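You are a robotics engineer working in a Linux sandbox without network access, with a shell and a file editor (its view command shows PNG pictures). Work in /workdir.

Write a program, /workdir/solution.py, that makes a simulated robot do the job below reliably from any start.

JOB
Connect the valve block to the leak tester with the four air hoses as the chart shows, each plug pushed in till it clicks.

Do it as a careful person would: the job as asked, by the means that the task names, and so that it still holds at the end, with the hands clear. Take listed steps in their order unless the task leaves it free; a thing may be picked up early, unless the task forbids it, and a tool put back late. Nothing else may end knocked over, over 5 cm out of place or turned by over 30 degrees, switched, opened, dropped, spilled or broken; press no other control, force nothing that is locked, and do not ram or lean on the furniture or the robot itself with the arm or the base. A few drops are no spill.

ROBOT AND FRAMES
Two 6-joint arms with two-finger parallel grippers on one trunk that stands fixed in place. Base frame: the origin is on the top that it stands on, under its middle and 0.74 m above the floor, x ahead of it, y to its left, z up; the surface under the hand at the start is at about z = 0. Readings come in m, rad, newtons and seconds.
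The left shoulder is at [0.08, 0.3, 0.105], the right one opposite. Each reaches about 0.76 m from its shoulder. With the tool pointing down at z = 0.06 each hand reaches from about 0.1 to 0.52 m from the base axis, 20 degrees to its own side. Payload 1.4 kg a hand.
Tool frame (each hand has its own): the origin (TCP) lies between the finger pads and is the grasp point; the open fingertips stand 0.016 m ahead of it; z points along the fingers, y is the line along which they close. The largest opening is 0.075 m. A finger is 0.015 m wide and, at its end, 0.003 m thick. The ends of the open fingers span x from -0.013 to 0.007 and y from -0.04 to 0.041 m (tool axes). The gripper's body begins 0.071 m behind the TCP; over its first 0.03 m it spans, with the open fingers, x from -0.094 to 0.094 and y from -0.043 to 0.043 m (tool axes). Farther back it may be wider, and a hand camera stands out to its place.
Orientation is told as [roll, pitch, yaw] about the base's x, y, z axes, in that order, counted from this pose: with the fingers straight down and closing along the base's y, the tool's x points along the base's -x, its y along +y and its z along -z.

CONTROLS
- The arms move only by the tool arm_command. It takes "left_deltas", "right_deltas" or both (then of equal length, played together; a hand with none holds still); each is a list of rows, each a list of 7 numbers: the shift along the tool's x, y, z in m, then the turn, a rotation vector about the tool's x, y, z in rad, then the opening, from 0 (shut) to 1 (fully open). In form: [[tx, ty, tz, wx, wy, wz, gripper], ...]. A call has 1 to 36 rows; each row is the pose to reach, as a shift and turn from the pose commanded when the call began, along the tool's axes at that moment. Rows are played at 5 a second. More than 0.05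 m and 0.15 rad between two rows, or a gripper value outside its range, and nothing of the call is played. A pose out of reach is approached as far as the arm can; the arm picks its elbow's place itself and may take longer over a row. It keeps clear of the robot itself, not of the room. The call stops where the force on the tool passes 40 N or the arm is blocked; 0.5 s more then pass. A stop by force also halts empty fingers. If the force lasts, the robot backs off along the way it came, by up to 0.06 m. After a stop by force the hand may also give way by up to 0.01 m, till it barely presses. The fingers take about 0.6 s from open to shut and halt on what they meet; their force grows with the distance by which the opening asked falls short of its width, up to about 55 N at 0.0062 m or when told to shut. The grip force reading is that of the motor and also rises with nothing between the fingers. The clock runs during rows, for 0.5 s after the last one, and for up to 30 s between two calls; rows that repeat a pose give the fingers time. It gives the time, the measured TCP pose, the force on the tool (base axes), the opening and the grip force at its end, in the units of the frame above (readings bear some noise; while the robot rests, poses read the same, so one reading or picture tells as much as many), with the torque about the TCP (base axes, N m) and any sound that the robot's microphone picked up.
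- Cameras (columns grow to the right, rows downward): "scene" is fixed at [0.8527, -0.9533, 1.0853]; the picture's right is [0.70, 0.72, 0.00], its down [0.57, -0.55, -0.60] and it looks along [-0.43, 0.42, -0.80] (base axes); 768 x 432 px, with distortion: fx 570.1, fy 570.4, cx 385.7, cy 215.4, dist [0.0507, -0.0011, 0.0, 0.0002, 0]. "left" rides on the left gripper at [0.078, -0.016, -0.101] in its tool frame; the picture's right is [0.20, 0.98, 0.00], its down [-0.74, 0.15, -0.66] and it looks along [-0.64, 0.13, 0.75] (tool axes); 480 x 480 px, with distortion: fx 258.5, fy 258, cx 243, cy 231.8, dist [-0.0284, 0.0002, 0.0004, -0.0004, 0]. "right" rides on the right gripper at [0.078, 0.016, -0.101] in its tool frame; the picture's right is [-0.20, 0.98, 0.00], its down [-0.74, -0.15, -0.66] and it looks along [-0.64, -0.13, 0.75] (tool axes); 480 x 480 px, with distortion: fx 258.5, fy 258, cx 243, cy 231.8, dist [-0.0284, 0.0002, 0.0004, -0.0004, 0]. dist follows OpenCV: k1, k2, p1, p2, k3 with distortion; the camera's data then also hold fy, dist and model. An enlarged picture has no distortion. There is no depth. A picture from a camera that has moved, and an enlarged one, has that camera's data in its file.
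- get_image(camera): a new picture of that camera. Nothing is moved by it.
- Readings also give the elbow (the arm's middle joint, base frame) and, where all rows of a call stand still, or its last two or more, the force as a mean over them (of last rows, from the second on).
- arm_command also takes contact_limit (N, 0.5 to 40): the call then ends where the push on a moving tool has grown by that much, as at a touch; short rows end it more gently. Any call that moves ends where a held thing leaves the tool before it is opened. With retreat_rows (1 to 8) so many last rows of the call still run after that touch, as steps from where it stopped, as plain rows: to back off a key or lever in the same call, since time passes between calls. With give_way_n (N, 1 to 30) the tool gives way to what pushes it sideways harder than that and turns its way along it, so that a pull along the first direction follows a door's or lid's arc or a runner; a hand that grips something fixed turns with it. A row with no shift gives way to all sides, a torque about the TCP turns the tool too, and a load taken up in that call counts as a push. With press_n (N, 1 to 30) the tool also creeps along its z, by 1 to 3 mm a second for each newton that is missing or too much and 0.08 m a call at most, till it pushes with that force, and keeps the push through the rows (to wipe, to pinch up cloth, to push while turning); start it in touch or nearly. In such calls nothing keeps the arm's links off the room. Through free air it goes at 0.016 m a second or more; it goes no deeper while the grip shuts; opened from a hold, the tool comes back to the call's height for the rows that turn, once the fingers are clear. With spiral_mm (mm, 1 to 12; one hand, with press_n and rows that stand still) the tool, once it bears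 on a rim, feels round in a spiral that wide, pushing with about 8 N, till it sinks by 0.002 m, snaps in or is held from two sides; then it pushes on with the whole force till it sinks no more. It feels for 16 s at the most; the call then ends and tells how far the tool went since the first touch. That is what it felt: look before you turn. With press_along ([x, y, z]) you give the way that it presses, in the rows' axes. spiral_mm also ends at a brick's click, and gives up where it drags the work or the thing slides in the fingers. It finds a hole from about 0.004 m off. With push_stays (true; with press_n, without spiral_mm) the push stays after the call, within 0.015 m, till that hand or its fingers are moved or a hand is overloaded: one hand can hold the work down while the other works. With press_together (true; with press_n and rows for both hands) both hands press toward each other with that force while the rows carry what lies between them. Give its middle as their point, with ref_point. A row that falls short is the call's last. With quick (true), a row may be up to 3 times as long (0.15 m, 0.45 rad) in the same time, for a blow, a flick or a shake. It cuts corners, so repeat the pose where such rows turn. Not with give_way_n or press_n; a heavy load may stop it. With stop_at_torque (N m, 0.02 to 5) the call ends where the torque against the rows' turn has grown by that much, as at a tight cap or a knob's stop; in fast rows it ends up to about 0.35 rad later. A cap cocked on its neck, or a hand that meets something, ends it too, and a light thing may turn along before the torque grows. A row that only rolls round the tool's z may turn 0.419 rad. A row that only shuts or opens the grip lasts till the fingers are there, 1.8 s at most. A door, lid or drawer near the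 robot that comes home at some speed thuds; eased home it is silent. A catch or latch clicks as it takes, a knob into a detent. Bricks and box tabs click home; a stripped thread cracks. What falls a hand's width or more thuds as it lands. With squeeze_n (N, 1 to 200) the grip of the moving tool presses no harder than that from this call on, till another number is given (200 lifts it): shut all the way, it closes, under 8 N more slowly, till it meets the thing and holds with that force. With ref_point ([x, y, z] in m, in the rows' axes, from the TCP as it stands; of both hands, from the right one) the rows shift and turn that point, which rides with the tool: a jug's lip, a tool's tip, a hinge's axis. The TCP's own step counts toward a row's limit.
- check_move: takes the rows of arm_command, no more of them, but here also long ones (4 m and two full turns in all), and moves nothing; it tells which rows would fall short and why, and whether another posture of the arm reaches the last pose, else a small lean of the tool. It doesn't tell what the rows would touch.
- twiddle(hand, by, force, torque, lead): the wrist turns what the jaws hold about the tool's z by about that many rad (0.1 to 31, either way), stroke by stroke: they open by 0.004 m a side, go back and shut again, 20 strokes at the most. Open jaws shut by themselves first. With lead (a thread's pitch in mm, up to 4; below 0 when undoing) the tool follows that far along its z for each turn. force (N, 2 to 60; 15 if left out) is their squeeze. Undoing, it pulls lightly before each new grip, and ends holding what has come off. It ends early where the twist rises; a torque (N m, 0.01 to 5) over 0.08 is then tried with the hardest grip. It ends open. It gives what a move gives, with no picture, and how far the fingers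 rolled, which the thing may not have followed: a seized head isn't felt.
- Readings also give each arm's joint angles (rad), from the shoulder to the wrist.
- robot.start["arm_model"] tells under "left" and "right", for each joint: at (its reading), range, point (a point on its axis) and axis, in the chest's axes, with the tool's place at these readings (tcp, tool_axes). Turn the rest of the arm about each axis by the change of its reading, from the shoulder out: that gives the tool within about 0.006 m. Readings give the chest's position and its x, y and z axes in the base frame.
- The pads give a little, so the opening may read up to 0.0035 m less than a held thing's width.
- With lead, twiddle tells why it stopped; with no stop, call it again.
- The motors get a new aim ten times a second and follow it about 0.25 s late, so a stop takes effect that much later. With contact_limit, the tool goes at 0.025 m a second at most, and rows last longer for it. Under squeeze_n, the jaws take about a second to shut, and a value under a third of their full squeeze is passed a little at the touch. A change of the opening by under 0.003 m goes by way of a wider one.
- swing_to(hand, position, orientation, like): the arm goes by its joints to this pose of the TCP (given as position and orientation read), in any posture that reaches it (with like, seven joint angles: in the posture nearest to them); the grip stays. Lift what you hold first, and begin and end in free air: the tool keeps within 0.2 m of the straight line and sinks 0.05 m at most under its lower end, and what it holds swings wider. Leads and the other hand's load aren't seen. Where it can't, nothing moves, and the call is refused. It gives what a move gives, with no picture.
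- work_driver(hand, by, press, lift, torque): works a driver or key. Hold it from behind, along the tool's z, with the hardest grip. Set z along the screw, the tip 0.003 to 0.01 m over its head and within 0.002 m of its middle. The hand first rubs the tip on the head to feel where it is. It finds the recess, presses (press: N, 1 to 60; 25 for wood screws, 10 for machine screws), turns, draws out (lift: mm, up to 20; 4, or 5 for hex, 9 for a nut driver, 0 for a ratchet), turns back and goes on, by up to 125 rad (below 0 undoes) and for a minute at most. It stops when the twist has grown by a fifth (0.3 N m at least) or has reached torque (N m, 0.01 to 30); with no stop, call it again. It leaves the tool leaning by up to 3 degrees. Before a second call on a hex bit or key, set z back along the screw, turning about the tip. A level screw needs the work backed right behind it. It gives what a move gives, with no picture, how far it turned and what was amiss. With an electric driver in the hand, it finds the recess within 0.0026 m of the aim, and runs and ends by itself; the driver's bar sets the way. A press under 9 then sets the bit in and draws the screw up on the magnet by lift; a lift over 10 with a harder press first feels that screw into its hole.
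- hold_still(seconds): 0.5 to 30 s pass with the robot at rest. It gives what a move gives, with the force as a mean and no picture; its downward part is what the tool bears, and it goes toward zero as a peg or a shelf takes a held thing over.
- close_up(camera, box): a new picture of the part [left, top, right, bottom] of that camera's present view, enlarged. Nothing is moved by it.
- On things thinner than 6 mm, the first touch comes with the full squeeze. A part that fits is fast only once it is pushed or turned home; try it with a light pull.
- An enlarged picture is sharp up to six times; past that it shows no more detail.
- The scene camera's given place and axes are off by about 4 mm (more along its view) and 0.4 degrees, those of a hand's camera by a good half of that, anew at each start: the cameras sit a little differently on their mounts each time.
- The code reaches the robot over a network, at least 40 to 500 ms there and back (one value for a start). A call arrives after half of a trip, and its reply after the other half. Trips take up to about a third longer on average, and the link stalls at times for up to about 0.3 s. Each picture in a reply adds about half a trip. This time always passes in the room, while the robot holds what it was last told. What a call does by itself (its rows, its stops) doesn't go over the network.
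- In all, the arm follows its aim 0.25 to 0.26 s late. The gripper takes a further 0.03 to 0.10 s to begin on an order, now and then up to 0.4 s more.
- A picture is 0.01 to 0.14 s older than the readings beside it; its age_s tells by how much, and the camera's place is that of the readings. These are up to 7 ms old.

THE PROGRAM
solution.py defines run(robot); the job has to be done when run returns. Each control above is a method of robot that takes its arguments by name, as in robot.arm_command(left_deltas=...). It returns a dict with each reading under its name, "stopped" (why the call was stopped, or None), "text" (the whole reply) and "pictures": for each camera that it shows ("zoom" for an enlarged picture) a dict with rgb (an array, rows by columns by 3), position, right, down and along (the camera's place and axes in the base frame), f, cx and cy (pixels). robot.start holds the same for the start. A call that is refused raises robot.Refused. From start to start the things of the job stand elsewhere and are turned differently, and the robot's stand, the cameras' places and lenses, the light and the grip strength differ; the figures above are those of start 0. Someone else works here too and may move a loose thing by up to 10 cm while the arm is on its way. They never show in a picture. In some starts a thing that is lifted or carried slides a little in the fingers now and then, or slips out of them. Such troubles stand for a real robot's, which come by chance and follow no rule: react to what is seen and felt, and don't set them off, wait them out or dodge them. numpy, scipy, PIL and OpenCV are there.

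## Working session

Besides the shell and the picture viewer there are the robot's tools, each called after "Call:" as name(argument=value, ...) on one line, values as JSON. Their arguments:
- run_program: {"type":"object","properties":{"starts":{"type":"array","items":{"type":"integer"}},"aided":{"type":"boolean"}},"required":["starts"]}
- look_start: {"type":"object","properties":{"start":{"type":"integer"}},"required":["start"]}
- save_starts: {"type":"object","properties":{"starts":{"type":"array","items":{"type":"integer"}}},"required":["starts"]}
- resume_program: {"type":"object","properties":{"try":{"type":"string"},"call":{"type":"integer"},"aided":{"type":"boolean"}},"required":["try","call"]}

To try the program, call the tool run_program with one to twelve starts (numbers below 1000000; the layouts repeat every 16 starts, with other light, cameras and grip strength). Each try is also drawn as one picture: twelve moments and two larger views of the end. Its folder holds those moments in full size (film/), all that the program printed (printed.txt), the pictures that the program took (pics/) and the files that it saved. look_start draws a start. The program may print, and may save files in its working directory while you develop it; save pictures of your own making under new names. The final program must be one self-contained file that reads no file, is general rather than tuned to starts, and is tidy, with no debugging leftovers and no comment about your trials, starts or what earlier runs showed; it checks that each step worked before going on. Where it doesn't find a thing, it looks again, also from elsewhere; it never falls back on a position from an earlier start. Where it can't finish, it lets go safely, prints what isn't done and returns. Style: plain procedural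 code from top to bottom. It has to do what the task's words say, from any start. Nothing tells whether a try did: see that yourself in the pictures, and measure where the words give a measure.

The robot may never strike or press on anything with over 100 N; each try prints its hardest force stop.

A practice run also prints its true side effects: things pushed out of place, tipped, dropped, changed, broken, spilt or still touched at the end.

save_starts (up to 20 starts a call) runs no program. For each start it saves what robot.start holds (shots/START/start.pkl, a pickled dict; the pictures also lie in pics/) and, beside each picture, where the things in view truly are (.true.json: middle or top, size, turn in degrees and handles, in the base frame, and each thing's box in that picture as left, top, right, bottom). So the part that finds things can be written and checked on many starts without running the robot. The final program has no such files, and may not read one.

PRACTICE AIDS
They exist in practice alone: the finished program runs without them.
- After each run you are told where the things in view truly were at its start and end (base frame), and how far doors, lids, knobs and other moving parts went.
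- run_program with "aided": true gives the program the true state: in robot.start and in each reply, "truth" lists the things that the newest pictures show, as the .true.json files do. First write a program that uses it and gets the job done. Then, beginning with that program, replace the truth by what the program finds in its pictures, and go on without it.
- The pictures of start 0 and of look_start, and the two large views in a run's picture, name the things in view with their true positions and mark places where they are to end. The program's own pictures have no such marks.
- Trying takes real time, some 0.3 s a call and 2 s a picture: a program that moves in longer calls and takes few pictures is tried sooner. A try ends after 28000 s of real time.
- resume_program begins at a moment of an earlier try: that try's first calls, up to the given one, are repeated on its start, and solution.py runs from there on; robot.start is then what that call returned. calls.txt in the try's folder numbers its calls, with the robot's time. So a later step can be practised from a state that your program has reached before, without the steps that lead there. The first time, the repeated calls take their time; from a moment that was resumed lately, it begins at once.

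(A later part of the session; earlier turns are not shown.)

```bash
cd /workdir/dev && cat p0_labels.py p3_vision.py
```

```text
# Outlines of the label strips on top of the units, as x, y pairs in hundredths of a millimetre.
LABELS = {
    "valve": [
        [-2296, 9200, -496, 9200, -496, -9200, -2296, -9200],
        [-2024, -7328, -774, -7338, -755, -7323, -750, -7167, -779, -7128, -1679, -7103, -1807, -7088, -1989, -7088,
         -2019, -7079, -2043, -7093, -2053, -7113, -2053, -7299],
        [-2028, 7358, -1846, 7362, -1817, 7387, -1812, 7480, -1802, 7504, -1783, 7519, -769, 7529, -750, 7544, -740,
         7597, -745, 7749, -769, 7769, -1797, 7778, -1812, 7803, -1812, 7901, -1837, 7935, -2038, 7935, -2058, 7901,
         -2058, 7387],
        [-2024, 6442, -1310, 6462, -769, 6462, -750, 6482, -750, 6658, -769, 6682, -1065, 6677, -2033, 6697, -2053,
         6682, -2058, 6472],
        [-2033, 5836, -1930, 5836, -1886, 5845, -1674, 5845, -1640, 5860, -774, 5865, -755, 5885, -750, 5987, -755,
         6340, -774, 6354, -917, 6354, -932, 6345, -937, 6139, -951, 6095, -986, 6075, -1532, 6075, -1620, 6085, -1856,
         6080, -2033, 6090, -2058, 6061, -2053, 5855],
        [-2033, 3531, -1837, 3545, -794, 3555, -774, 3570, -765, 3604, -765, 3736, -784, 3771, -1251, 3771, -1281,
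         3800, -1301, 3986, -1325, 4035, -1409, 4103, -1468, 4128, -1571, 4138, -1832, 4133, -1930, 4103, -2009, 4040,
         -2038, 3986, -2058, 3898, -2058, 3570],
        [-1817, 3864, -1783, 3903, -1743, 3917, -1645, 3922, -1576, 3912, -1522, 3873, -1507, 3844, -1507, 3800, -1542,
         3771, -1802, 3771, -1827, 3795],
        [-2033, 2415, -779, 2435, -760, 2469, -765, 2616, -794, 2640, -1369, 2635, -1483, 2650, -1497, 2669, -1419,
         2704, -1296, 2718, -1040, 2777, -789, 2811, -765, 2846, -765, 2997, -774, 3022, -824, 3041, -1084, 3071,
         -1345, 3129, -1463, 3144, -1512, 3169, -1483, 3188, -1404, 3203, -789, 3208, -765, 3242, -769, 3394, -784,
         3408, -1851, 3408, -2033, 3418, -2058, 3389, -2058, 3076, -2048, 3036, -2028, 3017, -1522, 2963, -1438, 2939,
         -1399, 2904, -1438, 2885, -1542, 2865, -1940, 2826, -2038, 2806, -2058, 2772, -2058, 2444, -2048, 2425],
        [-2024, 1099, -1797, 1108, -779, 1108, -760, 1138, -760, 1593, -779, 1656, -760, 1696, -765, 1877, -789, 1896,
         -956, 1911, -976, 1945, -976, 2043, -946, 2082, -794, 2097, -769, 2116, -769, 2307, -794, 2322, -1178, 2278,
         -1433, 2263, -2038, 2205, -2058, 2180, -2058, 1803, -2028, 1769, -883, 1671, -828, 1661, -809, 1647, -863,
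         1627, -937, 1627, -956, 1608, -961, 1407, -976, 1363, -996, 1348, -2033, 1353, -2058, 1324, -2058, 1133,
         -2048, 1113],
        [-1650, 1999, -1566, 2024, -1217, 2063, -1187, 2058, -1168, 2028, -1168, 1960, -1192, 1926, -1571, 1955, -1635,
         1970, -1655, 1984],
        [-2033, -1549, -1837, -1549, -1817, -1524, -1812, -1431, -1787, -1392, -765, -1397, -740, -1358, -745, -1167,
         -774, -1143, -1763, -1138, -1797, -1128, -1807, -1113, -1817, -1006, -1832, -981, -2038, -976, -2058, -1011,
         -2058, -1515],
        [-2024, -2273, -765, -2278, -740, -2229, -740, -2077, -760, -2038, -1079, -2033, -1192, -2014, -1197, -1999,
         -1138, -1970, -765, -1896, -740, -1862, -745, -1666, -769, -1642, -2033, -1622, -2058, -1661, -2058, -1852,
         -2043, -1877, -1787, -1882, -1640, -1906, -1640, -1916, -1714, -1945, -1886, -1965, -2028, -1994, -2058,
         -2043, -2053, -2244],
        [-2033, -2899, -774, -2914, -740, -2875, -745, -2410, -769, -2381, -966, -2386, -981, -2410, -986, -2611,
         -1010, -2650, -1055, -2655, -1256, -2650, -1276, -2640, -1296, -2586, -1301, -2420, -1335, -2395, -1512,
         -2395, -1537, -2425, -1546, -2616, -1561, -2640, -1606, -2645, -1783, -2640, -1797, -2630, -1812, -2586,
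         -1812, -2435, -1837, -2386, -2028, -2381, -2058, -2415, -2058, -2865],
        [-2033, -3658, -1994, -3658, -1768, -3619, -1414, -3594, -1192, -3555, -774, -3521, -755, -3506, -740, -3467,
         -745, -3188, -779, -3149, -1187, -3105, -1438, -3056, -1792, -3022, -2033, -2968, -2058, -3012, -2058, -3193,
         -2038, -3232, -1606, -3271, -1517, -3291, -1487, -3311, -1487, -3325, -1551, -3359, -1660, -3379, -2038,
         -3404, -2058, -3448, -2053, -3638],
        [-2019, -6384, -996, -6394, -917, -6423, -833, -6418, -779, -6428, -760, -6413, -745, -6374, -745, -5899, -774,
         -5865, -922, -5865, -942, -5885, -946, -6075, -961, -6124, -981, -6139, -2033, -6115, -2048, -6124, -2058,
         -6154, -2053, -6354],
        [-2033, -6971, -765, -6981, -745, -6942, -740, -6834, -745, -6511, -774, -6472, -922, -6477, -946, -6516, -946,
         -6687, -956, -6716, -981, -6741, -1669, -6726, -2028, -6707, -2048, -6726, -2058, -6775, -2053, -6946],
        [-2058, -7891, -2028, -7940, -1074, -7940, -1055, -7930, -863, -7930, -784, -7940, -755, -7915, -750, -7754,
         -774, -7720, -1276, -7710, -1320, -7700, -1345, -7666, -1350, -7495, -1374, -7446, -1561, -7446, -1581, -7485,
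         -1591, -7666, -1620, -7695, -1773, -7690, -1802, -7666, -1817, -7612, -1817, -7465, -1837, -7421, -2024,
         -7406, -2043, -7421, -2053, -7446],
        [-2063, 6839, -2053, 6805, -2033, 6790, -1168, 6805, -853, 6800, -769, 6805, -750, 6829, -745, 7015, -769,
         7039, -1325, 7044, -1345, 7074, -1355, 7152, -1350, 7269, -1369, 7294, -1566, 7299, -1581, 7284, -1586, 7084,
         -1596, 7059, -1615, 7044, -1768, 7044, -1807, 7064, -1817, 7113, -1812, 7265, -1817, 7289, -1837, 7309, -2024,
         7314, -2058, 7289],
        [-2053, 575, -2028, 516, -1960, 443, -1910, 414, -1728, 379, -1030, 379, -902, 414, -819, 482, -784, 531, -760,
         595, -750, 707, -765, 805, -794, 874, -853, 942, -887, 966, -1010, 1001, -1276, 1006, -1301, 991, -1310, 966,
         -1306, 776, -1286, 756, -1025, 751, -991, 727, -981, 702, -986, 658, -1006, 634, -1060, 619, -1783, 624,
         -1822, 648, -1832, 673, -1832, 702, -1812, 741, -1778, 756, -1576, 756, -1556, 771, -1546, 795, -1546, 957,
         -1571, 1001, -1792, 1001, -1915, 976, -2004, 903, -2053, 805, -2068, 658],
    ],
    "tester": [
        [-2296, 9200, -496, 9200, -496, -9200, -2296, -9200],
        [-2024, 2063, -1960, 1984, -1861, 1935, -1709, 1916, -1684, 1940, -1679, 2146, -1694, 2180, -1719, 2190, -1778,
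         2190, -1812, 2214, -1822, 2273, -1797, 2312, -1704, 2327, -1650, 2312, -1610, 2273, -1586, 2200, -1561, 2185,
         -1404, 2185, -1365, 2205, -1325, 2288, -1276, 2312, -1158, 2327, -1020, 2312, -996, 2298, -976, 2249, -981,
         2214, -1006, 2185, -1065, 2170, -1192, 2175, -1222, 2170, -1237, 2156, -1242, 1945, -1212, 1911, -1010, 1916,
         -897, 1950, -824, 1999, -774, 2068, -755, 2131, -745, 2288, -769, 2391, -828, 2484, -887, 2532, -1001, 2572,
         -1084, 2586, -1315, 2581, -1404, 2547, -1453, 2498, -1483, 2488, -1532, 2542, -1591, 2572, -1655, 2586, -1807,
         2586, -1935, 2542, -2009, 2469, -2053, 2356, -2058, 2180],
        [-1945, -2601, -1842, -2645, -1630, -2669, -1551, -2660, -1537, -2635, -1542, -2415, -1566, -2395, -1748,
         -2391, -1797, -2361, -1807, -2332, -1792, -2278, -1763, -2258, -1581, -2258, -1463, -2302, -1399, -2342,
         -1143, -2537, -1020, -2616, -907, -2655, -765, -2665, -740, -2640, -740, -2014, -765, -1994, -956, -1994,
         -976, -2009, -981, -2312, -1001, -2337, -1020, -2337, -1128, -2263, -1355, -2082, -1473, -2019, -1596, -1984,
         -1699, -1975, -1846, -1994, -1960, -2058, -2009, -2121, -2038, -2180, -2058, -2278, -2058, -2371, -2024,
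         -2503],
        [-2033, -6937, -1955, -7005, -1881, -7147, -1719, -7157, -1694, -7137, -1699, -7079, -1719, -7039, -1719,
         -7005, -1704, -6991, -760, -6991, -735, -6956, -740, -6751, -765, -6721, -2028, -6712, -2058, -6741, -2058,
         -6902],
        [-2033, 6736, -1920, 6721, -1758, 6663, -1620, 6643, -1542, 6604, -1399, 6584, -1251, 6531, -1153, 6516, -986,
         6516, -956, 6555, -951, 6858, -942, 6888, -912, 6907, -765, 6902, -750, 6917, -730, 7015, -735, 7147, -755,
         7172, -932, 7172, -961, 7225, -981, 7240, -1138, 7240, -1158, 7225, -1173, 7186, -1197, 7167, -2028, 7162,
         -2063, 7132, -2058, 6765],
        [-1532, 6883, -1483, 6893, -1212, 6902, -1192, 6898, -1168, 6868, -1168, 6805, -1178, 6761, -1217, 6741, -1350,
         6790, -1551, 6819, -1581, 6834, -1591, 6854],
    ],
}


# ---------------------------------------------------------------- pictures

def look(bot, camera, box=None):
    """A new picture, with the camera's place corrected as far as its error is known."""
    if box is None:
        reply = call(bot, "get_image", camera=camera)
    else:
        reply = call(bot, "close_up", camera=camera, box=[float(edge) for edge in box])
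    pic = next(iter(reply["pictures"].values()))
    position, axes = camera_pose(pic)
    if camera in HANDS:
        tool = chained((position, axes), bot["mount"][camera])
        note_pose(bot, camera, tool)
        position, axes = chained(bot["pose"][camera], relative((position, axes), tool))
    else:
        position = position + bot["scene shift"]
    bot["picture"] = dict(pic, position=position, right=axes[:, 0], down=axes[:, 1], along=axes[:, 2])
    return bot["picture"]


def zoom_on(bot, camera, pic, points):
    """An enlarged picture of that part of pic which shows the points."""
    pixels, size = project(pic, points), np.array(pic["rgb"].shape[1::-1])
    span = np.clip(np.ptp(pixels, axis=0), size / 6, size)
    low = np.clip((pixels.min(0) + pixels.max(0) - span) / 2, 0, size - span)
    return look(bot, camera, [*low, *(low + span)])


def box_corners(low, high):
    return np.array(list(itertools.product(*zip(low, high))))


def project(pic, points):
    local = (np.asarray(points, float) - pic["position"]) @ camera_axes(pic)
    xy = local[..., :2] / np.maximum(local[..., 2:], 1e-4)
    if "dist" in pic:
        k1, k2, p1, p2 = pic["dist"][:4]
        x, y = xy[..., 0], xy[..., 1]
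        r2 = np.minimum(x * x + y * y, 4)
        radial = 1 + k1 * r2 + k2 * r2 * r2
        xy = np.stack([x * radial + 2 * p1 * x * y + p2 * (r2 + 2 * x * x),
                       y * radial + p1 * (r2 + 2 * y * y) + 2 * p2 * x * y], -1)
    return xy * [pic["f"], pic.get("fy", pic["f"])] + [pic["cx"], pic["cy"]]


def at_height(pic, pixels, height):
    """Where the rays through the pixels meet a level plane."""
    xy = (np.asarray(pixels, float) - [pic["cx"], pic["cy"]]) / [pic["f"], pic.get("fy", pic["f"])]
    if "dist" in pic:
        xy = xy / (1 + pic["dist"][0] * np.sum(xy * xy, -1, keepdims=True))
    rays = np.concatenate([xy, np.ones_like(xy[..., :1])], -1) @ camera_axes(pic).T
    return pic["position"] + rays * (height - pic["position"][2]) / np.minimum(rays[..., 2:], -1e-3)


def sample(image, pixels):
    """The image's values at an array of pixels of any shape."""
    flat = np.asarray(pixels, np.float32).reshape(1, -1, 2)
    parts = [cv2.remap(image, flat[:, k:k + 30000], None, cv2.INTER_LINEAR, borderMode=cv2.BORDER_REPLICATE)
             for k in range(0, flat.shape[1], 30000)]
    return np.hstack(parts).reshape(np.shape(pixels)[:-1] + image.shape[2:])


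def in_view(pic, pixels, margin=2):
    height, width = pic["rgb"].shape[:2]
    return np.all((pixels > margin) & (pixels < np.array([width, height]) - 1 - margin), axis=-1)


def behind_box(eye, points, low, high):
    """Which of the points a box hides from the eye."""
    rays = points - eye + 1e-9
    bounds = (low - eye) / rays, (high - eye) / rays
    enters, leaves = np.minimum(*bounds).max(-1), np.maximum(*bounds).min(-1)
    return (enters < leaves) & (leaves > 0) & (enters < 1)


def edge_samples(segments, step):
    """Points and tangents along line segments."""
    points, tangents = [], []
    for a, b in segments:
        count = max(1, int(np.linalg.norm(b - a) / step))
        points += [a + (b - a) * (k + 0.5) / count for k in range(count)]
        tangents += [unit(b - a)] * count
    return np.array(points), np.array(tangents)


def edge_normals(pic, points, tangents):
    pixels = project(pic, points)
    along = project(pic, points + 1e-4 * tangents) - pixels
    along /= np.linalg.norm(along, axis=-1, keepdims=True)
    return pixels, np.stack([-along[..., 1], along[..., 0]], -1)


def fit_edges(pic, image, edges, pose, reaches, firmness):
    """Move a pose till its model edges lie on the picture's. Returns the pose and the share of edges that do.

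    In a grey image the edges must be brighter to their right; in a colour image any step counts.
    firmness holds the turns about the pose's own axes near where they began.
    """
    origin, axes = pose
    for reach in reaches:
        points = placed((origin, axes), edges[0])
        pixels, normals = edge_normals(pic, points, edges[1] @ axes.T)
        seen = in_view(pic, pixels, reach + 2)
        if seen.sum() < 30:
            return pose, 0.0
        points, pixels, normals = points[seen], pixels[seen], normals[seen]
        offsets = np.arange(-reach - 1, reach + 1.1, 0.5)
        profile = sample(image, pixels[:, None] + offsets[None, :, None] * normals[:, None])
        slope, offsets = profile[:, 2:] - profile[:, :-2], offsets[1:-1]
        slope = slope if slope.ndim == 2 else np.linalg.norm(slope, axis=-1)
        best = np.argmax(slope * (1 - 0.3 * (offsets / reach) ** 2), axis=1)
        peak = slope[np.arange(len(best)), best]
        crest = np.maximum(slope - 0.6 * peak[:, None], 0) * (np.abs(offsets - offsets[best, None]) <= 2)
        found = crest @ offsets / (crest.sum(1) + 1e-9)
        clear = (peak > 0.35 * np.median(peak)) & (np.abs(offsets[best]) < reach)
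        middle = points.mean(0)
        moves = [np.broadcast_to(axis, points.shape) for axis in np.eye(3)]
        moves += [np.cross(axis, points - middle) for axis in axes.T]
        J = np.array([np.sum((project(pic, points + 1e-5 * move) - pixels) * normals, 1) / 1e-5 for move in moves]
                     + [np.ones(len(points))]).T      # the last unknown: by how much blur shifts all edges
        prior = np.diag([1e3, 1e3, 1e3, *firmness, 1 if image.ndim == 2 else 1e6])
        turned = np.r_[0, 0, 0, turn_of(pose[1].T @ axes), 0]
        weight = clear * 1.0
        for _ in range(5):
            step = np.linalg.solve((J.T * weight) @ J + prior, (J.T * weight) @ found - prior @ turned)
            miss = found - J @ step
            weight = clear / (1 + (miss / (0.2 * reach)) ** 2)
        spin = turn(axes @ step[3:6])
        origin, axes = middle + step[:3] + spin @ (origin - middle), spin @ axes
    return (origin, axes), np.mean(clear & (np.abs(miss) < 0.35 * reaches[-1]))


# ---------------------------------------------------------------- the labels on the units

LABEL_HEIGHT = 0.037   # of the strip on top of a unit, over its ports


def label_outlines(name, shift=0.0):
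    """Outlines of the strip and its print, in the unit's frame: from the middle of its ports, x out of its face."""
    return [np.c_[np.reshape(outline, (-1, 2)) * 1e-5 + [0, shift], np.full(len(outline) // 2, LABEL_HEIGHT)]
            for outline in LABELS[name]]


def outline_edges(outlines, step):
    return edge_samples([pair for outline in outlines for pair in zip(outline, np.roll(outline, -1, 0))], step)


def draw_outlines(outlines, cell, x_range, y_range):
    """A strip as it reads, in cells of that size: rows along the unit's x, columns along its y."""
    corner = np.array([y_range[0], x_range[0]])
    size = np.round(np.array([x_range[1] - x_range[0], y_range[1] - y_range[0]]) / cell).astype(int)
    fine = np.zeros(size * 4, np.uint8)
    cv2.fillPoly(fine, [np.round(((outline[:, 1::-1] - corner) * 4 / cell - 0.5) * 16).astype(np.int32)
                        for outline in outlines], 255, shift=4)
    return cv2.resize(fine, None, fx=0.25, fy=0.25, interpolation=cv2.INTER_AREA).astype(np.float32)


def search_label(pic, outlines, pose, y_range, cell, spread, yaws, rises):
    """Rough poses near pose, best first, at which that stretch of the label matches the picture."""
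    grey = pic["rgb"].astype(np.float32).mean(2)
    x_range = (-0.023 - 6 * cell, -0.005 + 6 * cell)
    template = cv2.GaussianBlur(draw_outlines(outlines, cell, x_range, y_range), (0, 0), 1.5)
    y, x = np.meshgrid(np.arange(y_range[0] - spread, y_range[1] + spread, cell) + cell / 2,
                       np.arange(x_range[0] - spread, x_range[1] + spread, cell) + cell / 2)
    grid = np.stack([x, y, np.full_like(x, LABEL_HEIGHT)], -1)
    pivot = np.array([np.mean(x_range), np.mean(y_range), LABEL_HEIGHT])
    matches = []
    for rise, yaw in itertools.product(rises, yaws):
        axes = pose[1] @ turn(UP * yaw)
        origin = placed(pose, pivot) - axes @ pivot + UP * rise
        view = cv2.GaussianBlur(sample(grey, project(pic, placed((origin, axes), grid))), (0, 0), 1.5)
        scores = cv2.matchTemplate(view, template, cv2.TM_CCOEFF_NORMED)
        for _ in range(2):
            _, score, _, (column, row) = cv2.minMaxLoc(scores)
            matches.append((score, (origin + axes @ [row * cell - spread, column * cell - spread, 0], axes)))
            cv2.circle(scores, (column, row), int(0.015 / cell), -1, -1)
    return [match[1] for match in sorted(matches, key=lambda match: -match[0])]


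def fit_label(pic, outlines, pose, boxes=()):
    """fit_edges for a label, leaving out what the boxes hide and what is seen at a grazing angle."""
    points, tangents = outline_edges(outlines, 0.0006)
    eye = relative(camera_pose(pic), pose)[0]
    steepness = (eye[2] - LABEL_HEIGHT) / np.linalg.norm(points - eye, axis=1)
    shown = steepness > min(0.35, 0.6 * steepness.max())
    for low, high in boxes:
        shown &= ~behind_box(eye, points, np.array(low), np.array(high))
    sharp = cv2.GaussianBlur(pic["rgb"].astype(np.float32).mean(2), (0, 0), 0.7)
    return fit_edges(pic, sharp, (points[shown], tangents[shown]), pose, (8, 6, 4, 3, 2, 2), (20, 20, 20))


def find_label(pic, name, pose, near):
    """Pose of a unit as a hand camera's data make it appear, or None. It is expected at pose, the hand at near."""
    outlines, boxes = label_outlines(name), UNIT_BOXES[name][1:]
    centre = np.clip(((0.6 * near + 0.4 * pic["position"] - pose[0]) @ pose[1])[1], -0.06, 0.06)
    fits = [fit_label(pic, outlines, pose, boxes)]
    for tilt in (0, 0.1, -0.1):
        if max(share for _, share in fits) < 0.88:
            guesses = search_label(pic, outlines, (pose[0], pose[1] @ turn(AHEAD * tilt)),
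                                   (max(-0.1, centre - 0.06), min(0.1, centre + 0.06)), 0.0005, 0.04,
                                   np.arange(-0.15, 0.16, 0.05), np.arange(-0.018, 0.02, 0.006))
            fits += [fit_label(pic, outlines, guess, boxes) for guess in guesses[:3]]
    found, share = max(fits, key=lambda fit: fit[1])
    return found if share > 0.8 else None


# ---------------------------------------------------------------- plugs

PLUG_FLATS = 0.01475    # across its eight-sided body, between the middles of the bevels
PLUG_BODY = 0.0256
PLUG_TIP = 0.015
TIP_RADIUS = 0.0031


def plug_corners():
    """Corners of the body's front face. A plug's frame lies in that face, x along the tip, z down."""
    angles = np.pi / 8 + np.arange(8) * np.pi / 4
    return PLUG_FLATS / 2 / np.cos(np.pi / 8) * np.stack([0 * angles, np.sin(angles), -np.cos(angles)], -1)


def plug_edges(eye):
    """The edges of a gripped plug that show from eye, given in the plug's frame."""
    corners, side = plug_corners(), unit(np.cross(eye, AHEAD))
    facing = [unit(corners[k - 1] + corners[k]) @ unit(eye - corners[k]) > 0.1 for k in range(8)]
    segments = [(s * side * TIP_RADIUS + AHEAD * 0.002, s * side * TIP_RADIUS + AHEAD * 0.011) for s in (-1, 1)]
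    for k in range(8):
        a, b = 0.9 * corners[k - 1] + 0.1 * corners[k], 0.1 * corners[k - 1] + 0.9 * corners[k]
        if (a + b) @ eye > 0 or abs((a + b) @ side) / 2 > TIP_RADIUS + 0.001:
            segments.append((a, b))
        if facing[k]:
            segments.append((a - AHEAD * PLUG_BODY, b - AHEAD * PLUG_BODY))
        sides_seen = int(facing[k]) + int(facing[(k + 1) % 8])
        if sides_seen:
            segments.append((corners[k] - AHEAD * 0.001, corners[k] - AHEAD * (0.012 if sides_seen == 2 else 0.005)))
    return edge_samples(segments, 0.0008)


def find_held_plug(pic, tool, pitch):
    """Pose of the gripped plug in the tool's frame, and the share of its edges seen; pitch is the expected one."""
    image = np.sqrt(pic["rgb"].astype(np.float32) + 4)
    soft, sharp = cv2.GaussianBlur(image, (0, 0), 2.5), cv2.GaussianBlur(image, (0, 0), 1.2)
    places = placed(tool, np.mgrid[0.004:0.026:7e-4, -0.003:0.0031:1e-3, 0.001:0.0181:7e-4].reshape(3, -1).T)
    guesses = []
    for tilt, spin in itertools.product(pitch + np.arange(-0.3, 0.31, 0.1), (-0.26, 0, 0.26)):
        axes = tool[1] @ turn([0, tilt, 0]) @ turn([spin, 0, 0])
        edges = plug_edges((pic["position"] - placed(tool, [0.015, 0, 0.008])) @ axes)
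        points = places[:, None] + edges[0][::3] @ axes.T
        pixels, normals = project(pic, points), edge_normals(pic, points[len(points) // 2], edges[1][::3] @ axes.T)[1]
        steps = np.linalg.norm(sample(soft, pixels + 2 * normals) - sample(soft, pixels - 2 * normals), axis=-1)
        score = np.minimum(steps, 1.5).mean(1)
        guesses.append((score.max(), edges, (places[score.argmax()], axes)))
    guesses.sort(key=lambda guess: -guess[0])
    fits = [fit_edges(pic, sharp, edges, pose, (8, 6, 4, 4), (300, 300, 1e4)) for _, edges, pose in guesses[:6]]
    pose, share = max(fits, key=lambda fit: fit[1])
    return relative(pose, tool), share


COLOURS = {"red": (2, 0.6), "yellow": (46, 0.6), "green": (138, 0.42), "blue": (220, 0.53)}   # hue, saturation
PLUG_HEIGHT = 0.0075    # of its axis, as it lies on the bench


def colour_maps(pic):
    """For each hose colour, how much of it each pixel shows (0 to 1)."""
    rgb = cv2.GaussianBlur(pic["rgb"].astype(np.float32), (0, 0), 0.6)
    some = rgb[::4, ::4].reshape(-1, 3)
    greys = some[(np.ptp(some, axis=1) < 0.3 * some.max(1)) & (some.max(1) > 35)]
    if len(greys):
        white = np.median(greys, axis=0)
        rgb *= white.mean() / white
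    chroma = (rgb @ np.array([1, -0.5 + 0.866j, -0.5 - 0.866j])) / (rgb.max(2) + 12)
    maps = {}
    for colour, (hue, saturation) in COLOURS.items():
        turned = chroma * np.exp(-1j * np.radians(hue)) / saturation
        off_hue = np.maximum(np.abs(turned.imag) - 0.15 * turned.real, 0)
        maps[colour] = np.clip(1.15 * (turned.real - 2 * off_hue) - 0.1, 0, 1).astype(np.float32)
    return maps


def pixels_per_metre(pic, points):
    return pic["f"] / np.maximum((points - pic["position"]) @ pic["along"], 0.02)


def plug_outlines(pic, centre, heading):
    """Outlines in the picture of the body and of the first bit of hose, for a plug whose body lies at centre."""
    ahead, side = level(heading), level(heading + np.pi / 2)
    angles = np.linspace(0, 2 * np.pi, 12, endpoint=False)[:, None]
    ring = side * np.cos(angles) + UP * np.sin(angles)
    body = [centre + ahead * s * PLUG_BODY / 2 + ring * 0.0079 for s in (-1, 1)]
    hose = [centre - ahead * 0.023 + ring * 0.003, centre - ahead * 0.04 + ring * 0.003 - UP * 0.002]
    return [project(pic, np.vstack(part)) for part in (body, hose)]


def match_plug(pic, image, centre, headings, fineness):
    """The best match (score, centre, heading) of a lying plug within a centimetre of centre."""
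    middle, zoom = project(pic, centre), fineness / pixels_per_metre(pic, centre)
    half, slack = int(0.04 * fineness), int(0.011 * fineness)
    offsets = np.arange(-half - slack, half + slack + 1) / zoom
    patch = sample(image, middle + np.stack(np.meshgrid(offsets, offsets), -1))
    best = (-1, centre, headings[0])
    for heading in headings:
        template = np.zeros((2 * half + 1, 2 * half + 1), np.uint8)
        body, hose = [cv2.convexHull(np.round(((outline - middle) * zoom + half) * 16).astype(np.int32))
                      for outline in plug_outlines(pic, centre, heading)]
        cv2.fillConvexPoly(template, hose, 180, shift=4)
        cv2.fillConvexPoly(template, body, 255, shift=4)
        template = cv2.GaussianBlur(template.astype(np.float32), (0, 0), 0.0005 * fineness)
        _, score, _, place = cv2.minMaxLoc(cv2.matchTemplate(patch, template, cv2.TM_CCOEFF_NORMED))
        if score > best[0]:
            best = (score, at_height(pic, middle + (np.array(place) - slack) / zoom, centre[2]), heading)
    return best


def find_plugs(pic, image, places):
    """The plugs that lie at any of the places, best first: (score, centre of the body, heading of the tip)."""
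    if not len(places):
        return []
    pixels = project(pic, places)
    circle = np.array([level(angle)[:2] for angle in np.arange(8) * np.pi / 4])
    rings = pixels[:, None] + circle * 0.005 * pixels_per_metre(pic, places)[:, None, None]
    thick = np.sort(sample(image, rings), axis=1)[:, 1:4].mean(1)
    plugs = []
    for _ in range(8):
        best = np.argmax(thick)
        if thick[best] < 0.45:
            break
        plug = match_plug(pic, image, places[best], np.radians(np.arange(0, 360, 15)), 1000)
        plug = match_plug(pic, image, plug[1], plug[2] + np.radians(np.arange(-16, 17, 2)), 2500)
        if plug[0] > 0.6 and all(np.linalg.norm(plug[1] - other[1]) > 0.013 for other in plugs):
            plugs.append(plug)
        thick[np.linalg.norm(pixels - pixels[best], axis=1) < 0.016 * pixels_per_metre(pic, places[best])] = 0
    return sorted(plugs, key=lambda plug: -plug[0])


def bench_grid(low, high, height, step):
    x, y = np.meshgrid(np.arange(low[0], high[0], step), np.arange(low[1], high[1], step))
    return np.stack([x, y, np.full_like(x, height)], -1)
```

```bash
cd /workdir/dev && cat p4_scene.py p5_plan.py
```

```text
# ---------------------------------------------------------------- the units and the chart

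BENCH = (-0.25, -1.05), (0.7, 0.6)
CHART_HEIGHT = 0.115    # of the middle of its coloured bars
CHART_LEAN = 0.52
CHART_ROWS = 0.0463 * np.array([-1.5, -0.5, 0.5, 1.5])
BAR_SIZE = (0.179, 0.027)
CHART_CELLS = {"valve": (-0.143, 0.023), "tester": (0.142, 0.029)}      # place across the chart, height of the print


def find_row(bot, camera):
    """Pose of the middle of the row of ports, as this camera's data make it appear, or None."""
    outlines = [outline for name, place in UNIT_PLACES.items() for outline in label_outlines(name, place)]
    pic = look(bot, camera)
    centre = (np.array([0.35, -0.2, PORT_HEIGHT]), np.eye(3))
    best = (None, 0.72)
    tried = []
    for guess in search_label(pic, outlines, centre, (-0.23, 0.23), 0.002, 0.4, np.arange(-0.6, 0.61, 0.04), [0]):
        if len(tried) == 8 or best[1] > 0.8:
            break
        if all(np.linalg.norm(guess[0] - place) > 0.04 for place in tried):
            tried.append(guess[0])
            zoom = zoom_on(bot, camera, pic, placed(guess, box_corners((-0.06, -0.24, 0.037), (0.03, 0.24, 0.037))))
            closer = search_label(zoom, outlines, guess, (-0.215, 0.215), 0.0006, 0.04,
                                  np.arange(-0.12, 0.121, 0.015), np.arange(-0.018, 0.02, 0.009))
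            fits = [fit_label(zoom, outlines, pose) for pose in closer[:4]]
            best = max([best] + [fit for fit in fits if abs(fit[0][0][2] - PORT_HEIGHT) < 0.035], key=lambda fit: fit[1])
    return best[0]


def levelled(pic, row):
    """The shift of the camera that brings the apparent row to its true height, and the row's pose after it."""
    ray = unit(row[0] - pic["position"])
    doubt = np.eye(3) + 2 * np.outer(ray, ray)      # distances along the view are the less certain
    shift = doubt[2] / doubt[2, 2] * (PORT_HEIGHT - row[0][2])
    return shift, (row[0] + shift, turns(UP, heading_of(row[1][:, 1]) - np.pi / 2))


def chart_axes(heading):
    """Across the chart, down it and into it, for a chart that faces that way."""
    across = level(heading + np.pi / 2)
    down = level(heading) * np.sin(CHART_LEAN) - UP * np.cos(CHART_LEAN)
    return np.array([across, down, np.cross(across, down)]).T


def search_chart(pic):
    """The pose at which the picture best shows four bars of the hoses' colours."""
    colours = np.dstack(list(colour_maps(pic).values()))
    places = bench_grid(*BENCH, CHART_HEIGHT, 0.008)
    pixels = project(pic, places)
    near = cv2.dilate(colours, np.ones((3, 3)), iterations=int(0.05 * np.median(pixels_per_metre(pic, places))) + 8)
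    places = places[in_view(pic, pixels) & (sample(near, pixels).min(-1) > 0.4)]
    spots = np.array([[across, down + off, 0] for down in CHART_ROWS for across, off in
                      ((-0.08, 0.008), (-0.05, -0.008), (0.05, 0.008), (0.08, -0.008), (-0.1, 0), (0.1, 0))])
    best = (1.2, None)
    for heading in np.radians(np.arange(0, 360, 8)) if len(places) else []:
        axes = chart_axes(heading)
        shown = sample(colours, project(pic, places[:, None] + spots @ axes.T)).reshape(-1, 4, 6, 4)
        bars = shown[:, :, :4].mean(2) - shown[:, :, 4:].mean(2)
        score = np.minimum(bars.max(1).sum(1), bars.max(2).sum(1)) * ((places - pic["position"]) @ axes[:, 2] > 0)
        if score.max() > best[0]:
            best = (score.max(), (places[score.argmax()], axes))
    return best[1]


def match_print(pic, chart, name, row):
    """How well each port name of a unit matches the print in that row of the chart."""
    across, height = CHART_CELLS[name]
    cell, scores = 0.0008, []
    u, v = np.meshgrid(np.arange(-0.047, 0.047, cell) + across, np.arange(-0.018, 0.018, cell) + row)
    pixels = project(pic, placed(chart, np.stack([u, v, 0 * u], -1)))
    view = sample(pic["rgb"].astype(np.float32).mean(2), pixels)
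    view[~in_view(pic, pixels)] = np.percentile(view, 75)
    strip, *letters = label_outlines(name)
    for place in PORT_PLACES:
        word = [outline for outline in letters if abs(outline[:, 1].mean() - place) < PORT_STEP / 2]
        low, high = np.vstack(word).min(0), np.vstack(word).max(0)
        size = cell * (high[0] - low[0]) / height
        half = 0.004 if name == "valve" else 0.008
        image = draw_outlines([strip + [0.004, 0.01, 0] * np.sign(strip - strip.mean(0))] + word, size,
                              (low[0] - size, high[0] + size), (low[1] - half, high[1] + half))
        widths = [min(view.shape[1], int(image.shape[1] * stretch)) for stretch in (0.85, 0.92, 1, 1.08)]
        templates = [cv2.GaussianBlur(cv2.resize(image, (width, len(image))), (0, 0), 0.8) for width in widths]
        scores.append(max(cv2.matchTemplate(view, template, cv2.TM_CCOEFF_NORMED).max() for template in templates))
    return scores


def best_order(scores):
    """For each row its column, no column twice; None if another order fits nearly as well."""
    totals = sorted((sum(row[k] for row, k in zip(scores, order)), order)
                    for order in itertools.permutations(range(4)))
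    return totals[-1][1] if totals[-1][0] > 2.2 and totals[-1][0] - totals[-2][0] > 0.15 else None


def read_chart(bot, camera):
    """The chart's pose and, for each colour, its port on each unit; either may be None."""
    pic = look(bot, camera)
    chart = search_chart(pic)
    if chart is None:
        return None, None
    zoom = zoom_on(bot, camera, pic, placed(chart, box_corners((-0.21, -0.11, 0), (0.21, 0.11, 0))))
    colours = np.dstack(list(colour_maps(zoom).values()))
    bar = np.array([[-1, -1], [1, -1], [1, 1], [-1, 1]]) * BAR_SIZE / 2
    edges = outline_edges([np.c_[bar + [0, row], np.zeros(4)] for row in CHART_ROWS], 0.002)
    fitted, share = fit_edges(zoom, colours.max(2), edges, chart, (14, 10, 6, 4, 4), (20, 20, 20))
    if share < 0.5:
        return chart, None
    spots = [[[across, row, 0] for across in (-0.07, -0.05, 0.05, 0.07)] for row in CHART_ROWS]
    orders = [best_order(sample(colours, project(zoom, placed(fitted, spots))).mean(1))]
    orders += [best_order([match_print(zoom, fitted, name, row) for row in CHART_ROWS]) for name in PORTS]
    if None in orders:
        return chart, None
    return chart, {list(COLOURS)[colour]: {"valve": valve, "tester": tester} for colour, valve, tester in zip(*orders)}


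# ---------------------------------------------------------------- planning

PLUG_WIDTH = 0.015
HOSE_WIDTH = 0.0065
HOSE_LENGTH = 0.6
BENCH_EDGE = 0.315      # in front of the ports
HOSE_REACH = 0.5        # how far from its fastened end the free end of a hose is laid
FACE_AHEAD = 0.016      # of the TCP, for the front face of a well gripped plug
GRIP_PITCH = 0.06
RELEASE_OPENING = 0.024
STAND_OFF = 0.04        # of a plug's tip before its port
HOVER = 0.05
PUSH = 18.0
PLUG_BOXES = [((0.0, -0.0075, -0.0075), (0.045, 0.0075, 0.0075)), ((0.045, -0.005, -0.015), (0.085, 0.005, 0.003))]
CHART_BOX = ((-0.21, -0.171, 0.0), (0.21, 0.129, 0.02))
MAP_CELL = 0.002
MAP_AREA = np.array([[-0.1, -0.56], [0.37, 0.56]])      # where hoses are looked for, in the frame of the row


def shortfall(value, wanted):
    """0 where the value is as large as wanted, rising to 1 as it falls to zero."""
    return np.maximum(1 - value / wanted, 0) ** 2


def unit_pose(bot, name):
    return placed(bot["row"], SIDE * UNIT_PLACES[name]), bot["row"][1]


def port_pose(pose, index):
    return placed(pose, SIDE * PORT_PLACES[index]), pose[1]


def obstacles(bot):
    """Boxes round the chart, the units, and the plugs that are in with the first stretch of their hoses."""
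    boxes = [(unit_pose(bot, name), *np.array(box)) for name in PORTS for box in UNIT_BOXES[name]] if bot["row"] else []
    boxes += [(port_pose(unit_pose(bot, name), index), *np.array(box))
              for name, index in bot["done"] for box in PLUG_BOXES]
    if bot["chart"]:
        boxes.append((bot["chart"], *np.array(CHART_BOX)))
    return boxes


def usual_tip(pitch):
    """Where the tip of a well gripped plug lies in the tool's frame."""
    return np.array([FACE_AHEAD, 0, 0.009]) + PLUG_TIP * np.array([np.cos(pitch), 0, np.sin(pitch)])


def plugging_pose(port, tip, pitch, roll, gap):
    """Tool pose that brings a plug's tip, given in the tool's frame, that far in front of a port."""
    R = port[1] @ tool_axes(np.pi, pitch, roll)
    return placed(port, AHEAD * gap) - R @ tip, R


def plan_plugging(bot, hand, name, index, pitch):
    """Cost and roll about the port's axis of the best way to push in a plug gripped at that pitch, or None."""
    arm, port, rolls = bot["arm"][hand], port_pose(unit_pose(bot, name), index), np.radians(np.arange(-37.5, 31, 2.5))
    far, home = (inverse(arm, *plugging_pose(port, usual_tip(pitch), pitch, rolls, gap))
                 for gap in (STAND_OFF, -PLUG_TIP))
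    room = np.minimum(slack(arm, far), slack(arm, home))
    headroom = slack(arm, lean(arm, home, port[0], port[1] @ AHEAD * -PUSH)) + 0.15
    clear = clearance(arm, np.array([far, home]), RELEASE_OPENING, obstacles(bot)).min(0) + 0.003
    cost = shortfall(room, 0.35) + shortfall(headroom, 0.3) + shortfall(clear, 0.012) + rolls ** 2
    cost[(room < 0.05) | (headroom < 0) | (clear < 0)] = np.inf
    return (cost.min(), rolls[cost.argmin()]) if np.isfinite(cost.min()) else None


def bench_pose(centre, R, opening):
    """Place of the TCP at which the fingers stand on the bench on both sides of centre."""
    ahead = FACE_AHEAD - PLUG_BODY / 2
    depth = (fingertip_drop(R, opening) - centre[..., 2] + ahead * R[..., 2, 0]) / -R[..., 2, 2]
    return centre - R[..., 0] * ahead - R[..., 2] * depth[..., None]


def on_map(bot, layer, points):
    """Values of a layer of the bench's map at the points."""
    return sample(layer, (((points - bot["row"][0]) @ bot["row"][1])[..., :2] - MAP_AREA[0]) / MAP_CELL)


def other_hoses(bot, colour):
    return np.max([layer for other, layer in bot["map"].items() if other != colour], axis=0)


def trace_hose(bot, colour, start):
    """Points along a hose, a centimetre apart, from near start to as far as the map shows it, also under others."""
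    own = cv2.GaussianBlur(bot["map"][colour], (0, 0), 1)
    if own.max() < 0.3:
        return np.zeros((0, 3))
    passable = cv2.dilate(np.maximum(own, other_hoses(bot, colour)), np.ones((7, 7))) > 0.25
    passable |= bot["unseen"] & (cv2.dilate(own, np.ones((41, 41))) > 0.3)
    cells, shown = bot["cells"][passable], np.minimum(own[passable], 0.6)
    steps = KDTree(cells).sparse_distance_matrix(KDTree(cells), 2.3 * MAP_CELL, output_type="coo_matrix")
    steps.data /= 0.1 + shown[steps.row] * shown[steps.col] * 4
    first = np.argmin(np.linalg.norm(cells - start, axis=1) + (shown < 0.3))
    far, before = csgraph.dijkstra(steps.tocsr(), indices=first, return_predecessors=True)
    gain = np.zeros(len(cells))
    for k in np.argsort(far)[1:np.isfinite(far).sum()]:
        gain[k] = gain[before[k]] + shown[k] - 0.2
    path = [gain.argmax()]
    while path[-1] != first:
        path.append(before[path[-1]])
    points = cells[path[::-1]]
    arcs = np.r_[0, np.cumsum(np.linalg.norm(np.diff(points, axis=0), axis=1))]
    return np.array([np.interp(np.arange(0, arcs[-1], 0.01), arcs, values) for values in points.T]).T


def fastened_at(bot, colour):
    """Where the hose leaves its plug that is in, or None."""
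    return next((placed(port_pose(unit_pose(bot, name), index), AHEAD * 0.05)
                 for (name, index), fastened in bot["done"].items() if fastened == colour), None)


def hose_spots(bot, colour, plug):
    """Spots of a hose as things to grip, each with its distance behind the plug. For a plug that was not seen
    (None), they are found from the hose's other end."""
    ends = [end["centre"] for end in [plug] + bot["plugs"][colour] if end] + [fastened_at(bot, colour)]
    points = [] if ends[0] is None else trace_hose(bot, colour, ends[0])
    spots = []
    for k in range(2, len(points) - 2, 2):
        arc, heading = 0.01 * k + np.linalg.norm(points[0] - ends[0]), heading_of(points[k + 2] - points[k - 2])
        behind, heading = (arc, heading + np.pi) if plug else (max(HOSE_LENGTH - arc, 0.04), heading)
        out = (points[k] - bot["row"][0]) @ bot["row"][1][:, 0]
        if 0.035 < behind < 0.42 and out < BENCH_EDGE - 0.015 and on_map(bot, bot["map"][colour], points[k]) > 0.3:
            spots.append({"centre": points[k], "heading": heading, "colour": colour, "width": HOSE_WIDTH,
                          "behind": behind})
    return sorted(spots, key=lambda spot: spot["behind"])


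def lying_on(bot, colour):
    """The colours of the hoses that lie across a loose one."""
    points = trace_hose(bot, colour, bot["plugs"][colour][0]["centre"]) if bot["plugs"][colour] else []
    if len(points) < 2:
        return []
    points = np.linspace(points[:-1], points[1:], 5, endpoint=False)
    gaps = on_map(bot, bot["map"][colour], points) < 0.15
    return [other for other in COLOURS if np.sum(gaps & (on_map(bot, bot["map"][other], points) > 0.5)) > 1]


def plan_grip(bot, hand, thing, for_plugging):
    """The best way to take a thing (a plug, or a spot of a hose) off the bench, or None."""
    arm, is_plug = bot["arm"][hand], thing["width"] == PLUG_WIDTH
    if for_plugging:
        choices = [0], np.radians(np.arange(-25, 26, 5)), [GRIP_PITCH], np.radians(np.arange(-20, 21, 5))
    else:
        rolls = np.arange(-20, 21, 5) if is_plug else np.arange(-10, 11, 5)
        choices = [0, np.pi], np.radians(np.arange(-40, 41, 10)), np.radians(np.arange(-35, 36, 5)), np.radians(rolls)
    flip, askew, pitch, roll, play = combinations(*choices, [0.009, 0.016])
    R = tool_axes(thing["heading"] + flip + askew, pitch, roll)
    opening = thing["width"] / np.cos(askew) + 0.018 * np.abs(np.tan(askew)) + play
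    position = bench_pose(thing["centre"], R, opening)
    q, above = inverse(arm, position, R), inverse(arm, position + UP * HOVER, R)
    room = np.minimum(slack(arm, q), slack(arm, above) + 0.1)
    cost = (askew / 0.45) ** 2 + (roll / 0.4) ** 2 + (pitch / 0.6) ** 2 + 2 * shortfall(room, 0.25) + 0.4 * (play < 0.01)
    best = [k for k in np.argsort(cost) if room[k] > 0.1][:600]
    if not best:
        return None
    boxes, clear = obstacles(bot), np.zeros(len(best))
    for size in np.unique(opening[best]):
        same = opening[best] == size
        clear[same] = clearance(arm, np.array([q[best][same], above[best][same]]), size, boxes).min(0)
    along, across = combinations(np.linspace(-0.008, 0.008, 5), np.linspace(-1, 1, 15))
    towards = heading_of(R[best, :, 1])[:, None]
    spots = thing["centre"] + level(towards) * (across * (opening[best, None] / 2 + 0.004))[..., None] \
        + level(towards + np.pi / 2) * along[:, None]
    crowding = np.minimum(8 * on_map(bot, other_hoses(bot, thing["colour"]), spots).mean(1), 1)
    cost = np.where(clear > 0.002, cost[best] + 2 * shortfall(clear, 0.015) + 5 * crowding, np.inf)
    if not np.isfinite(cost.min()):
        return None
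    k = best[cost.argmin()]
    return {"hand": hand, "thing": thing, "cost": cost.min(), "pose": (position[k], R[k]),
            "opening": opening[k], "flip": flip[k], "pitch": pitch[k]}


def settled(bot, colour, centre, heading):
    """Where a plug comes to rest when it is let go of, and whether it can be laid there at all.

    A hose that is fastened at its other end springs back a little and turns the plug.
    """
    if colour not in bot["done"].values():
        return centre, heading, np.ones(len(centre), bool)
    chord = (centre - fastened_at(bot, colour)) * [1, 1, 0]
    length, bearing = np.linalg.norm(chord, axis=-1), heading_of(chord)
    natural = bearing + np.sign(chord @ bot["row"][1][:, 1]) * (2.36 - 3.3 * length)
    spring = 0.055 * np.clip((0.48 - length) / 0.2, 0, 1)
    possible = (length < HOSE_REACH) & (length > 0.1) & (np.abs(wrap(heading - natural)) < 1.3)
    return centre + level(bearing) * spring[:, None], natural, possible


def handy_places(bot, job):
    """Centres and headings at which to lay a plug so that it can be taken for the job, and how awkward each is."""
    name, index, colour = job
    x, y, heading = combinations(np.arange(-0.04, 0.24, 0.02), np.arange(-0.36, 0.47, 0.015),
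                                 np.radians(np.arange(0, 360, 20)))
    centre = placed(bot["row"], np.c_[x, y, 0 * x + PLUG_HEIGHT - PORT_HEIGHT])
    rest, pointing, possible = settled(bot, colour, centre, heading)
    cost, boxes = np.full(len(x), np.inf), obstacles(bot)
    for hand in HANDS:
        arm, plugging = bot["arm"][hand], plan_plugging(bot, hand, name, index, GRIP_PITCH)
        for roll in (0, -0.2, 0.2) if plugging else ():
            q = inverse(arm, rest + UP * 0.009, tool_axes(pointing, GRIP_PITCH, roll))
            fits = possible & (slack(arm, q) > 0.1)
            clear = clearance(arm, q[fits], RELEASE_OPENING, boxes)
            awkward = plugging[0] + (roll / 0.4) ** 2 + 2 * shortfall(slack(arm, q[fits]), 0.35) \
                + 3 * shortfall(clear, 0.025)
            cost[fits] = np.minimum(cost[fits], np.where(clear > 0, awkward, np.inf))
    scene, round_it = bot["robot"].start["pictures"]["scene"], rest + level(np.arange(4) * np.pi / 2)[:, None] * 0.025
    cost += 3 * np.mean(hidden(bot, scene, round_it) | ~in_view(scene, project(scene, round_it)), axis=0)
    free = cv2.distanceTransform((other_hoses(bot, colour) < 0.3).astype(np.uint8), cv2.DIST_L2, 3) * MAP_CELL
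    for place, way in ((centre, heading), (rest, pointing)):
        axis = place[:, None] + level(way)[:, None] * np.linspace(-0.025, 0.025, 6)[:, None]
        cost += 1.5 * shortfall(on_map(bot, free, axis).min(1), 0.035)
    from_ports = np.hypot(np.maximum(x, 0), np.maximum(np.abs(y) - 4 * PORT_STEP, 0))
    cost += 0.15 * wrap(heading - pointing) ** 2 + 3 * shortfall(from_ports, 0.12)
    if bot["done"]:
        legs = [UNIT_PLACES[name] + PORT_PLACES[index] for name, index in bot["done"]]
        cost += 4 * shortfall(np.abs(y - np.clip(y, min(legs), max(legs))), 0.08)
    return [values[np.isfinite(cost)] for values in (centre, heading, cost)]


def peril(bot, plugs):
    """How near the bench's edge the outermost of the plugs lies: 0 well clear of it, 1 at about a hand's width."""
    out = [(plug["centre"] - bot["row"][0]) @ bot["row"][1][:, 0] for plug in plugs]
    return np.clip((max(out, default=0) - 0.16) / 0.08, 0, 1.5)


def over(position, thing):
    """From where the hand comes down to lay a thing: the higher, the more hose trails from it."""
    return position + UP * (HOVER + 0.25 * thing["behind"])


def plan_laying(bot, grip, places):
    """Cost and tool pose of the best way to lay the gripped thing so that its plug lies at one of the places."""
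    arm, thing = bot["arm"][grip["hand"]], grip["thing"]
    k, roll, tilt = combinations(np.argsort(places[2])[:2000 + int(15000 * thing["behind"])], np.radians([-36, -18, 0, 18, 36]),
                                 [-0.5, -0.25, 0, 0.25])
    centre, heading, cost = (values[k] for values in places)
    R = tool_axes(heading + grip["flip"], grip["pitch"] + tilt, roll)
    spot = centre - level(heading) * thing["behind"]
    position = bench_pose(spot, R, thing["width"]) + UP * (0.004 + 0.02 * np.abs(tilt[:, None]) + 0.08 * thing["behind"])
    q, above = inverse(arm, position, R), inverse(arm, over(position, thing), R)
    room, way = np.minimum(slack(arm, q), slack(arm, above) + 0.05), np.linalg.norm(spot - thing["centre"], axis=1)
    if thing["colour"] in bot["done"].values():
        chord = over(position, thing) - fastened_at(bot, thing["colour"])
        stretch = np.linalg.norm([chord * [1, 1, 0], chord], axis=-1) / (HOSE_LENGTH - thing["behind"])
        cost = cost + 100 * thing["behind"] ** 2 * np.maximum(0.75 - stretch[0], 0)      # a buckled hose springs back
        room[stretch[1] > 0.9] = 0
    twist = (q - inverse(arm, *grip["pose"])) @ [1, 0, 0, 0, 0, -1]
    cost = cost + shortfall(room, 0.2) + 0.8 * roll ** 2 + 2 * tilt ** 2 + 2 * way + 2 * shortfall(way, 0.04) \
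        + 0.15 * twist ** 2 + (twist / 2) ** 6
    ends = bot["plugs"][thing["colour"]]
    for end in (plug["centre"] for plug in ends):
        if np.linalg.norm(end - thing["centre"]) > 0.3:      # shoved along, the hose's far end may slide off the bench
            shove = np.linalg.norm(end - thing["centre"]) - np.linalg.norm(end - spot, axis=1)
            cost += 30 * peril(bot, ends) * np.maximum(shove, 0)
    best = np.argsort(cost)
    best = best[room[best] > 0.05][:1500]
    if not len(best):
        return None
    clear = clearance(arm, np.array([q[best], above[best]]), RELEASE_OPENING, obstacles(bot)).min(0)
    cost = np.where(clear > 0.005, cost[best] + 2 * shortfall(clear, 0.015), np.inf)
    k = best[cost.argmin()]
    return (cost.min(), (position[k], R[k])) if np.isfinite(cost.min()) else None


def plug_for(bot, job):
    """The loose plug that is to go into the job's port, or None where it was not seen."""
    name, _, colour = job
    plugs = bot["plugs"][colour]
    if colour in bot["done"].values():
        return plugs[0] if plugs else None
    towards = [np.sign(UNIT_PLACES[name]) * (plug["centre"] - bot["row"][0]) @ bot["row"][1][:, 1] for plug in plugs]
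    return plugs[np.argmax(towards)] if len(plugs) > 1 or sum(towards) > 0 else None


def postponement(bot, job, way, jobs):
    """The cost of taking this step before others.

    One hose is finished before the next is begun, and none while another lies across it, so that no loose end
    is swept along. A hose near the bench's edge comes first, since loops swing outward as they form; then the one
    that the others least have to wind round. An end that lies before the ports is taken before it gets covered.
    """
    colour, own, ends = job[2], plug_for(bot, job), bot["plugs"][job[2]]
    cost = 20 * max(0.7 - own["score"], 0) if own else 2
    if colour in bot["done"].values() or not ends:
        return cost
    ports = {name: index for name, index, other in jobs if other == colour}
    drawn_in = peril(bot, [own]) if own and way != "plug in" else 0
    for name, index, other in (job for job in jobs if job[2] != colour):
        cost += 12 * (other in bot["done"].values()) + 1.2 * ((index - ports[name]) * UNIT_PLACES[name] < 0)
        cost += 3.5 * (other in bot["across"][colour]) * np.clip(6 - 5 * drawn_in, 0, 1)
    cost += 4 * (peril(bot, [plug for _, _, other in jobs for plug in bot["plugs"][other]]) ** 2 - peril(bot, ends) ** 2)
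    for end in (plug for plug in ends if own and plug is not own):
        aside = [abs((plug["centre"] - bot["row"][0]) @ bot["row"][1][:, 1]) for plug in (own, end)]
        cost += 6 * max(peril(bot, [end]) ** 2 - drawn_in ** 2, 0) + 30 * max(min(aside[0], 0.28) - aside[1], 0)
    return cost


def plan_step(bot, jobs, tries, blind=False):
    """What to do next: the job, the way ("plug in", "move plug" or "move hose"), the grip and where to lay it.

    With blind, a plug that was not seen may be drawn out by its hose.
    """
    best, places = (np.inf, None), {}
    options = [(extra + postponement(bot, job, way, jobs) + 1.2 * tries.count((job, way)), job, way)
               for way, extra in (("plug in", 0), ("move plug", 1.8), ("move hose", 3.5))
               for job in jobs if plug_for(bot, job) or (blind and way == "move hose")]
    for base, job, way in sorted(options):
        if base > best[0]:
            break
        plug = plug_for(bot, job)
        for thing, hand in itertools.product(hose_spots(bot, job[2], plug) if way == "move hose" else [plug], HANDS):
            cost = base + 8 * thing["behind"]
            grip = cost < best[0] and plan_grip(bot, hand, thing, way == "plug in")
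            if not grip or cost + grip["cost"] >= best[0]:
                continue
            if way == "plug in":
                then = plan_plugging(bot, hand, *job[:2], GRIP_PITCH)
            else:
                places[job] = places.get(job) or handy_places(bot, job)
                then = plan_laying(bot, grip, places[job])
            if then and cost + grip["cost"] + then[0] / 2 < best[0]:
                best = (cost + grip["cost"] + then[0] / 2, (job, way, grip, then[1]))
    return best[1]
```

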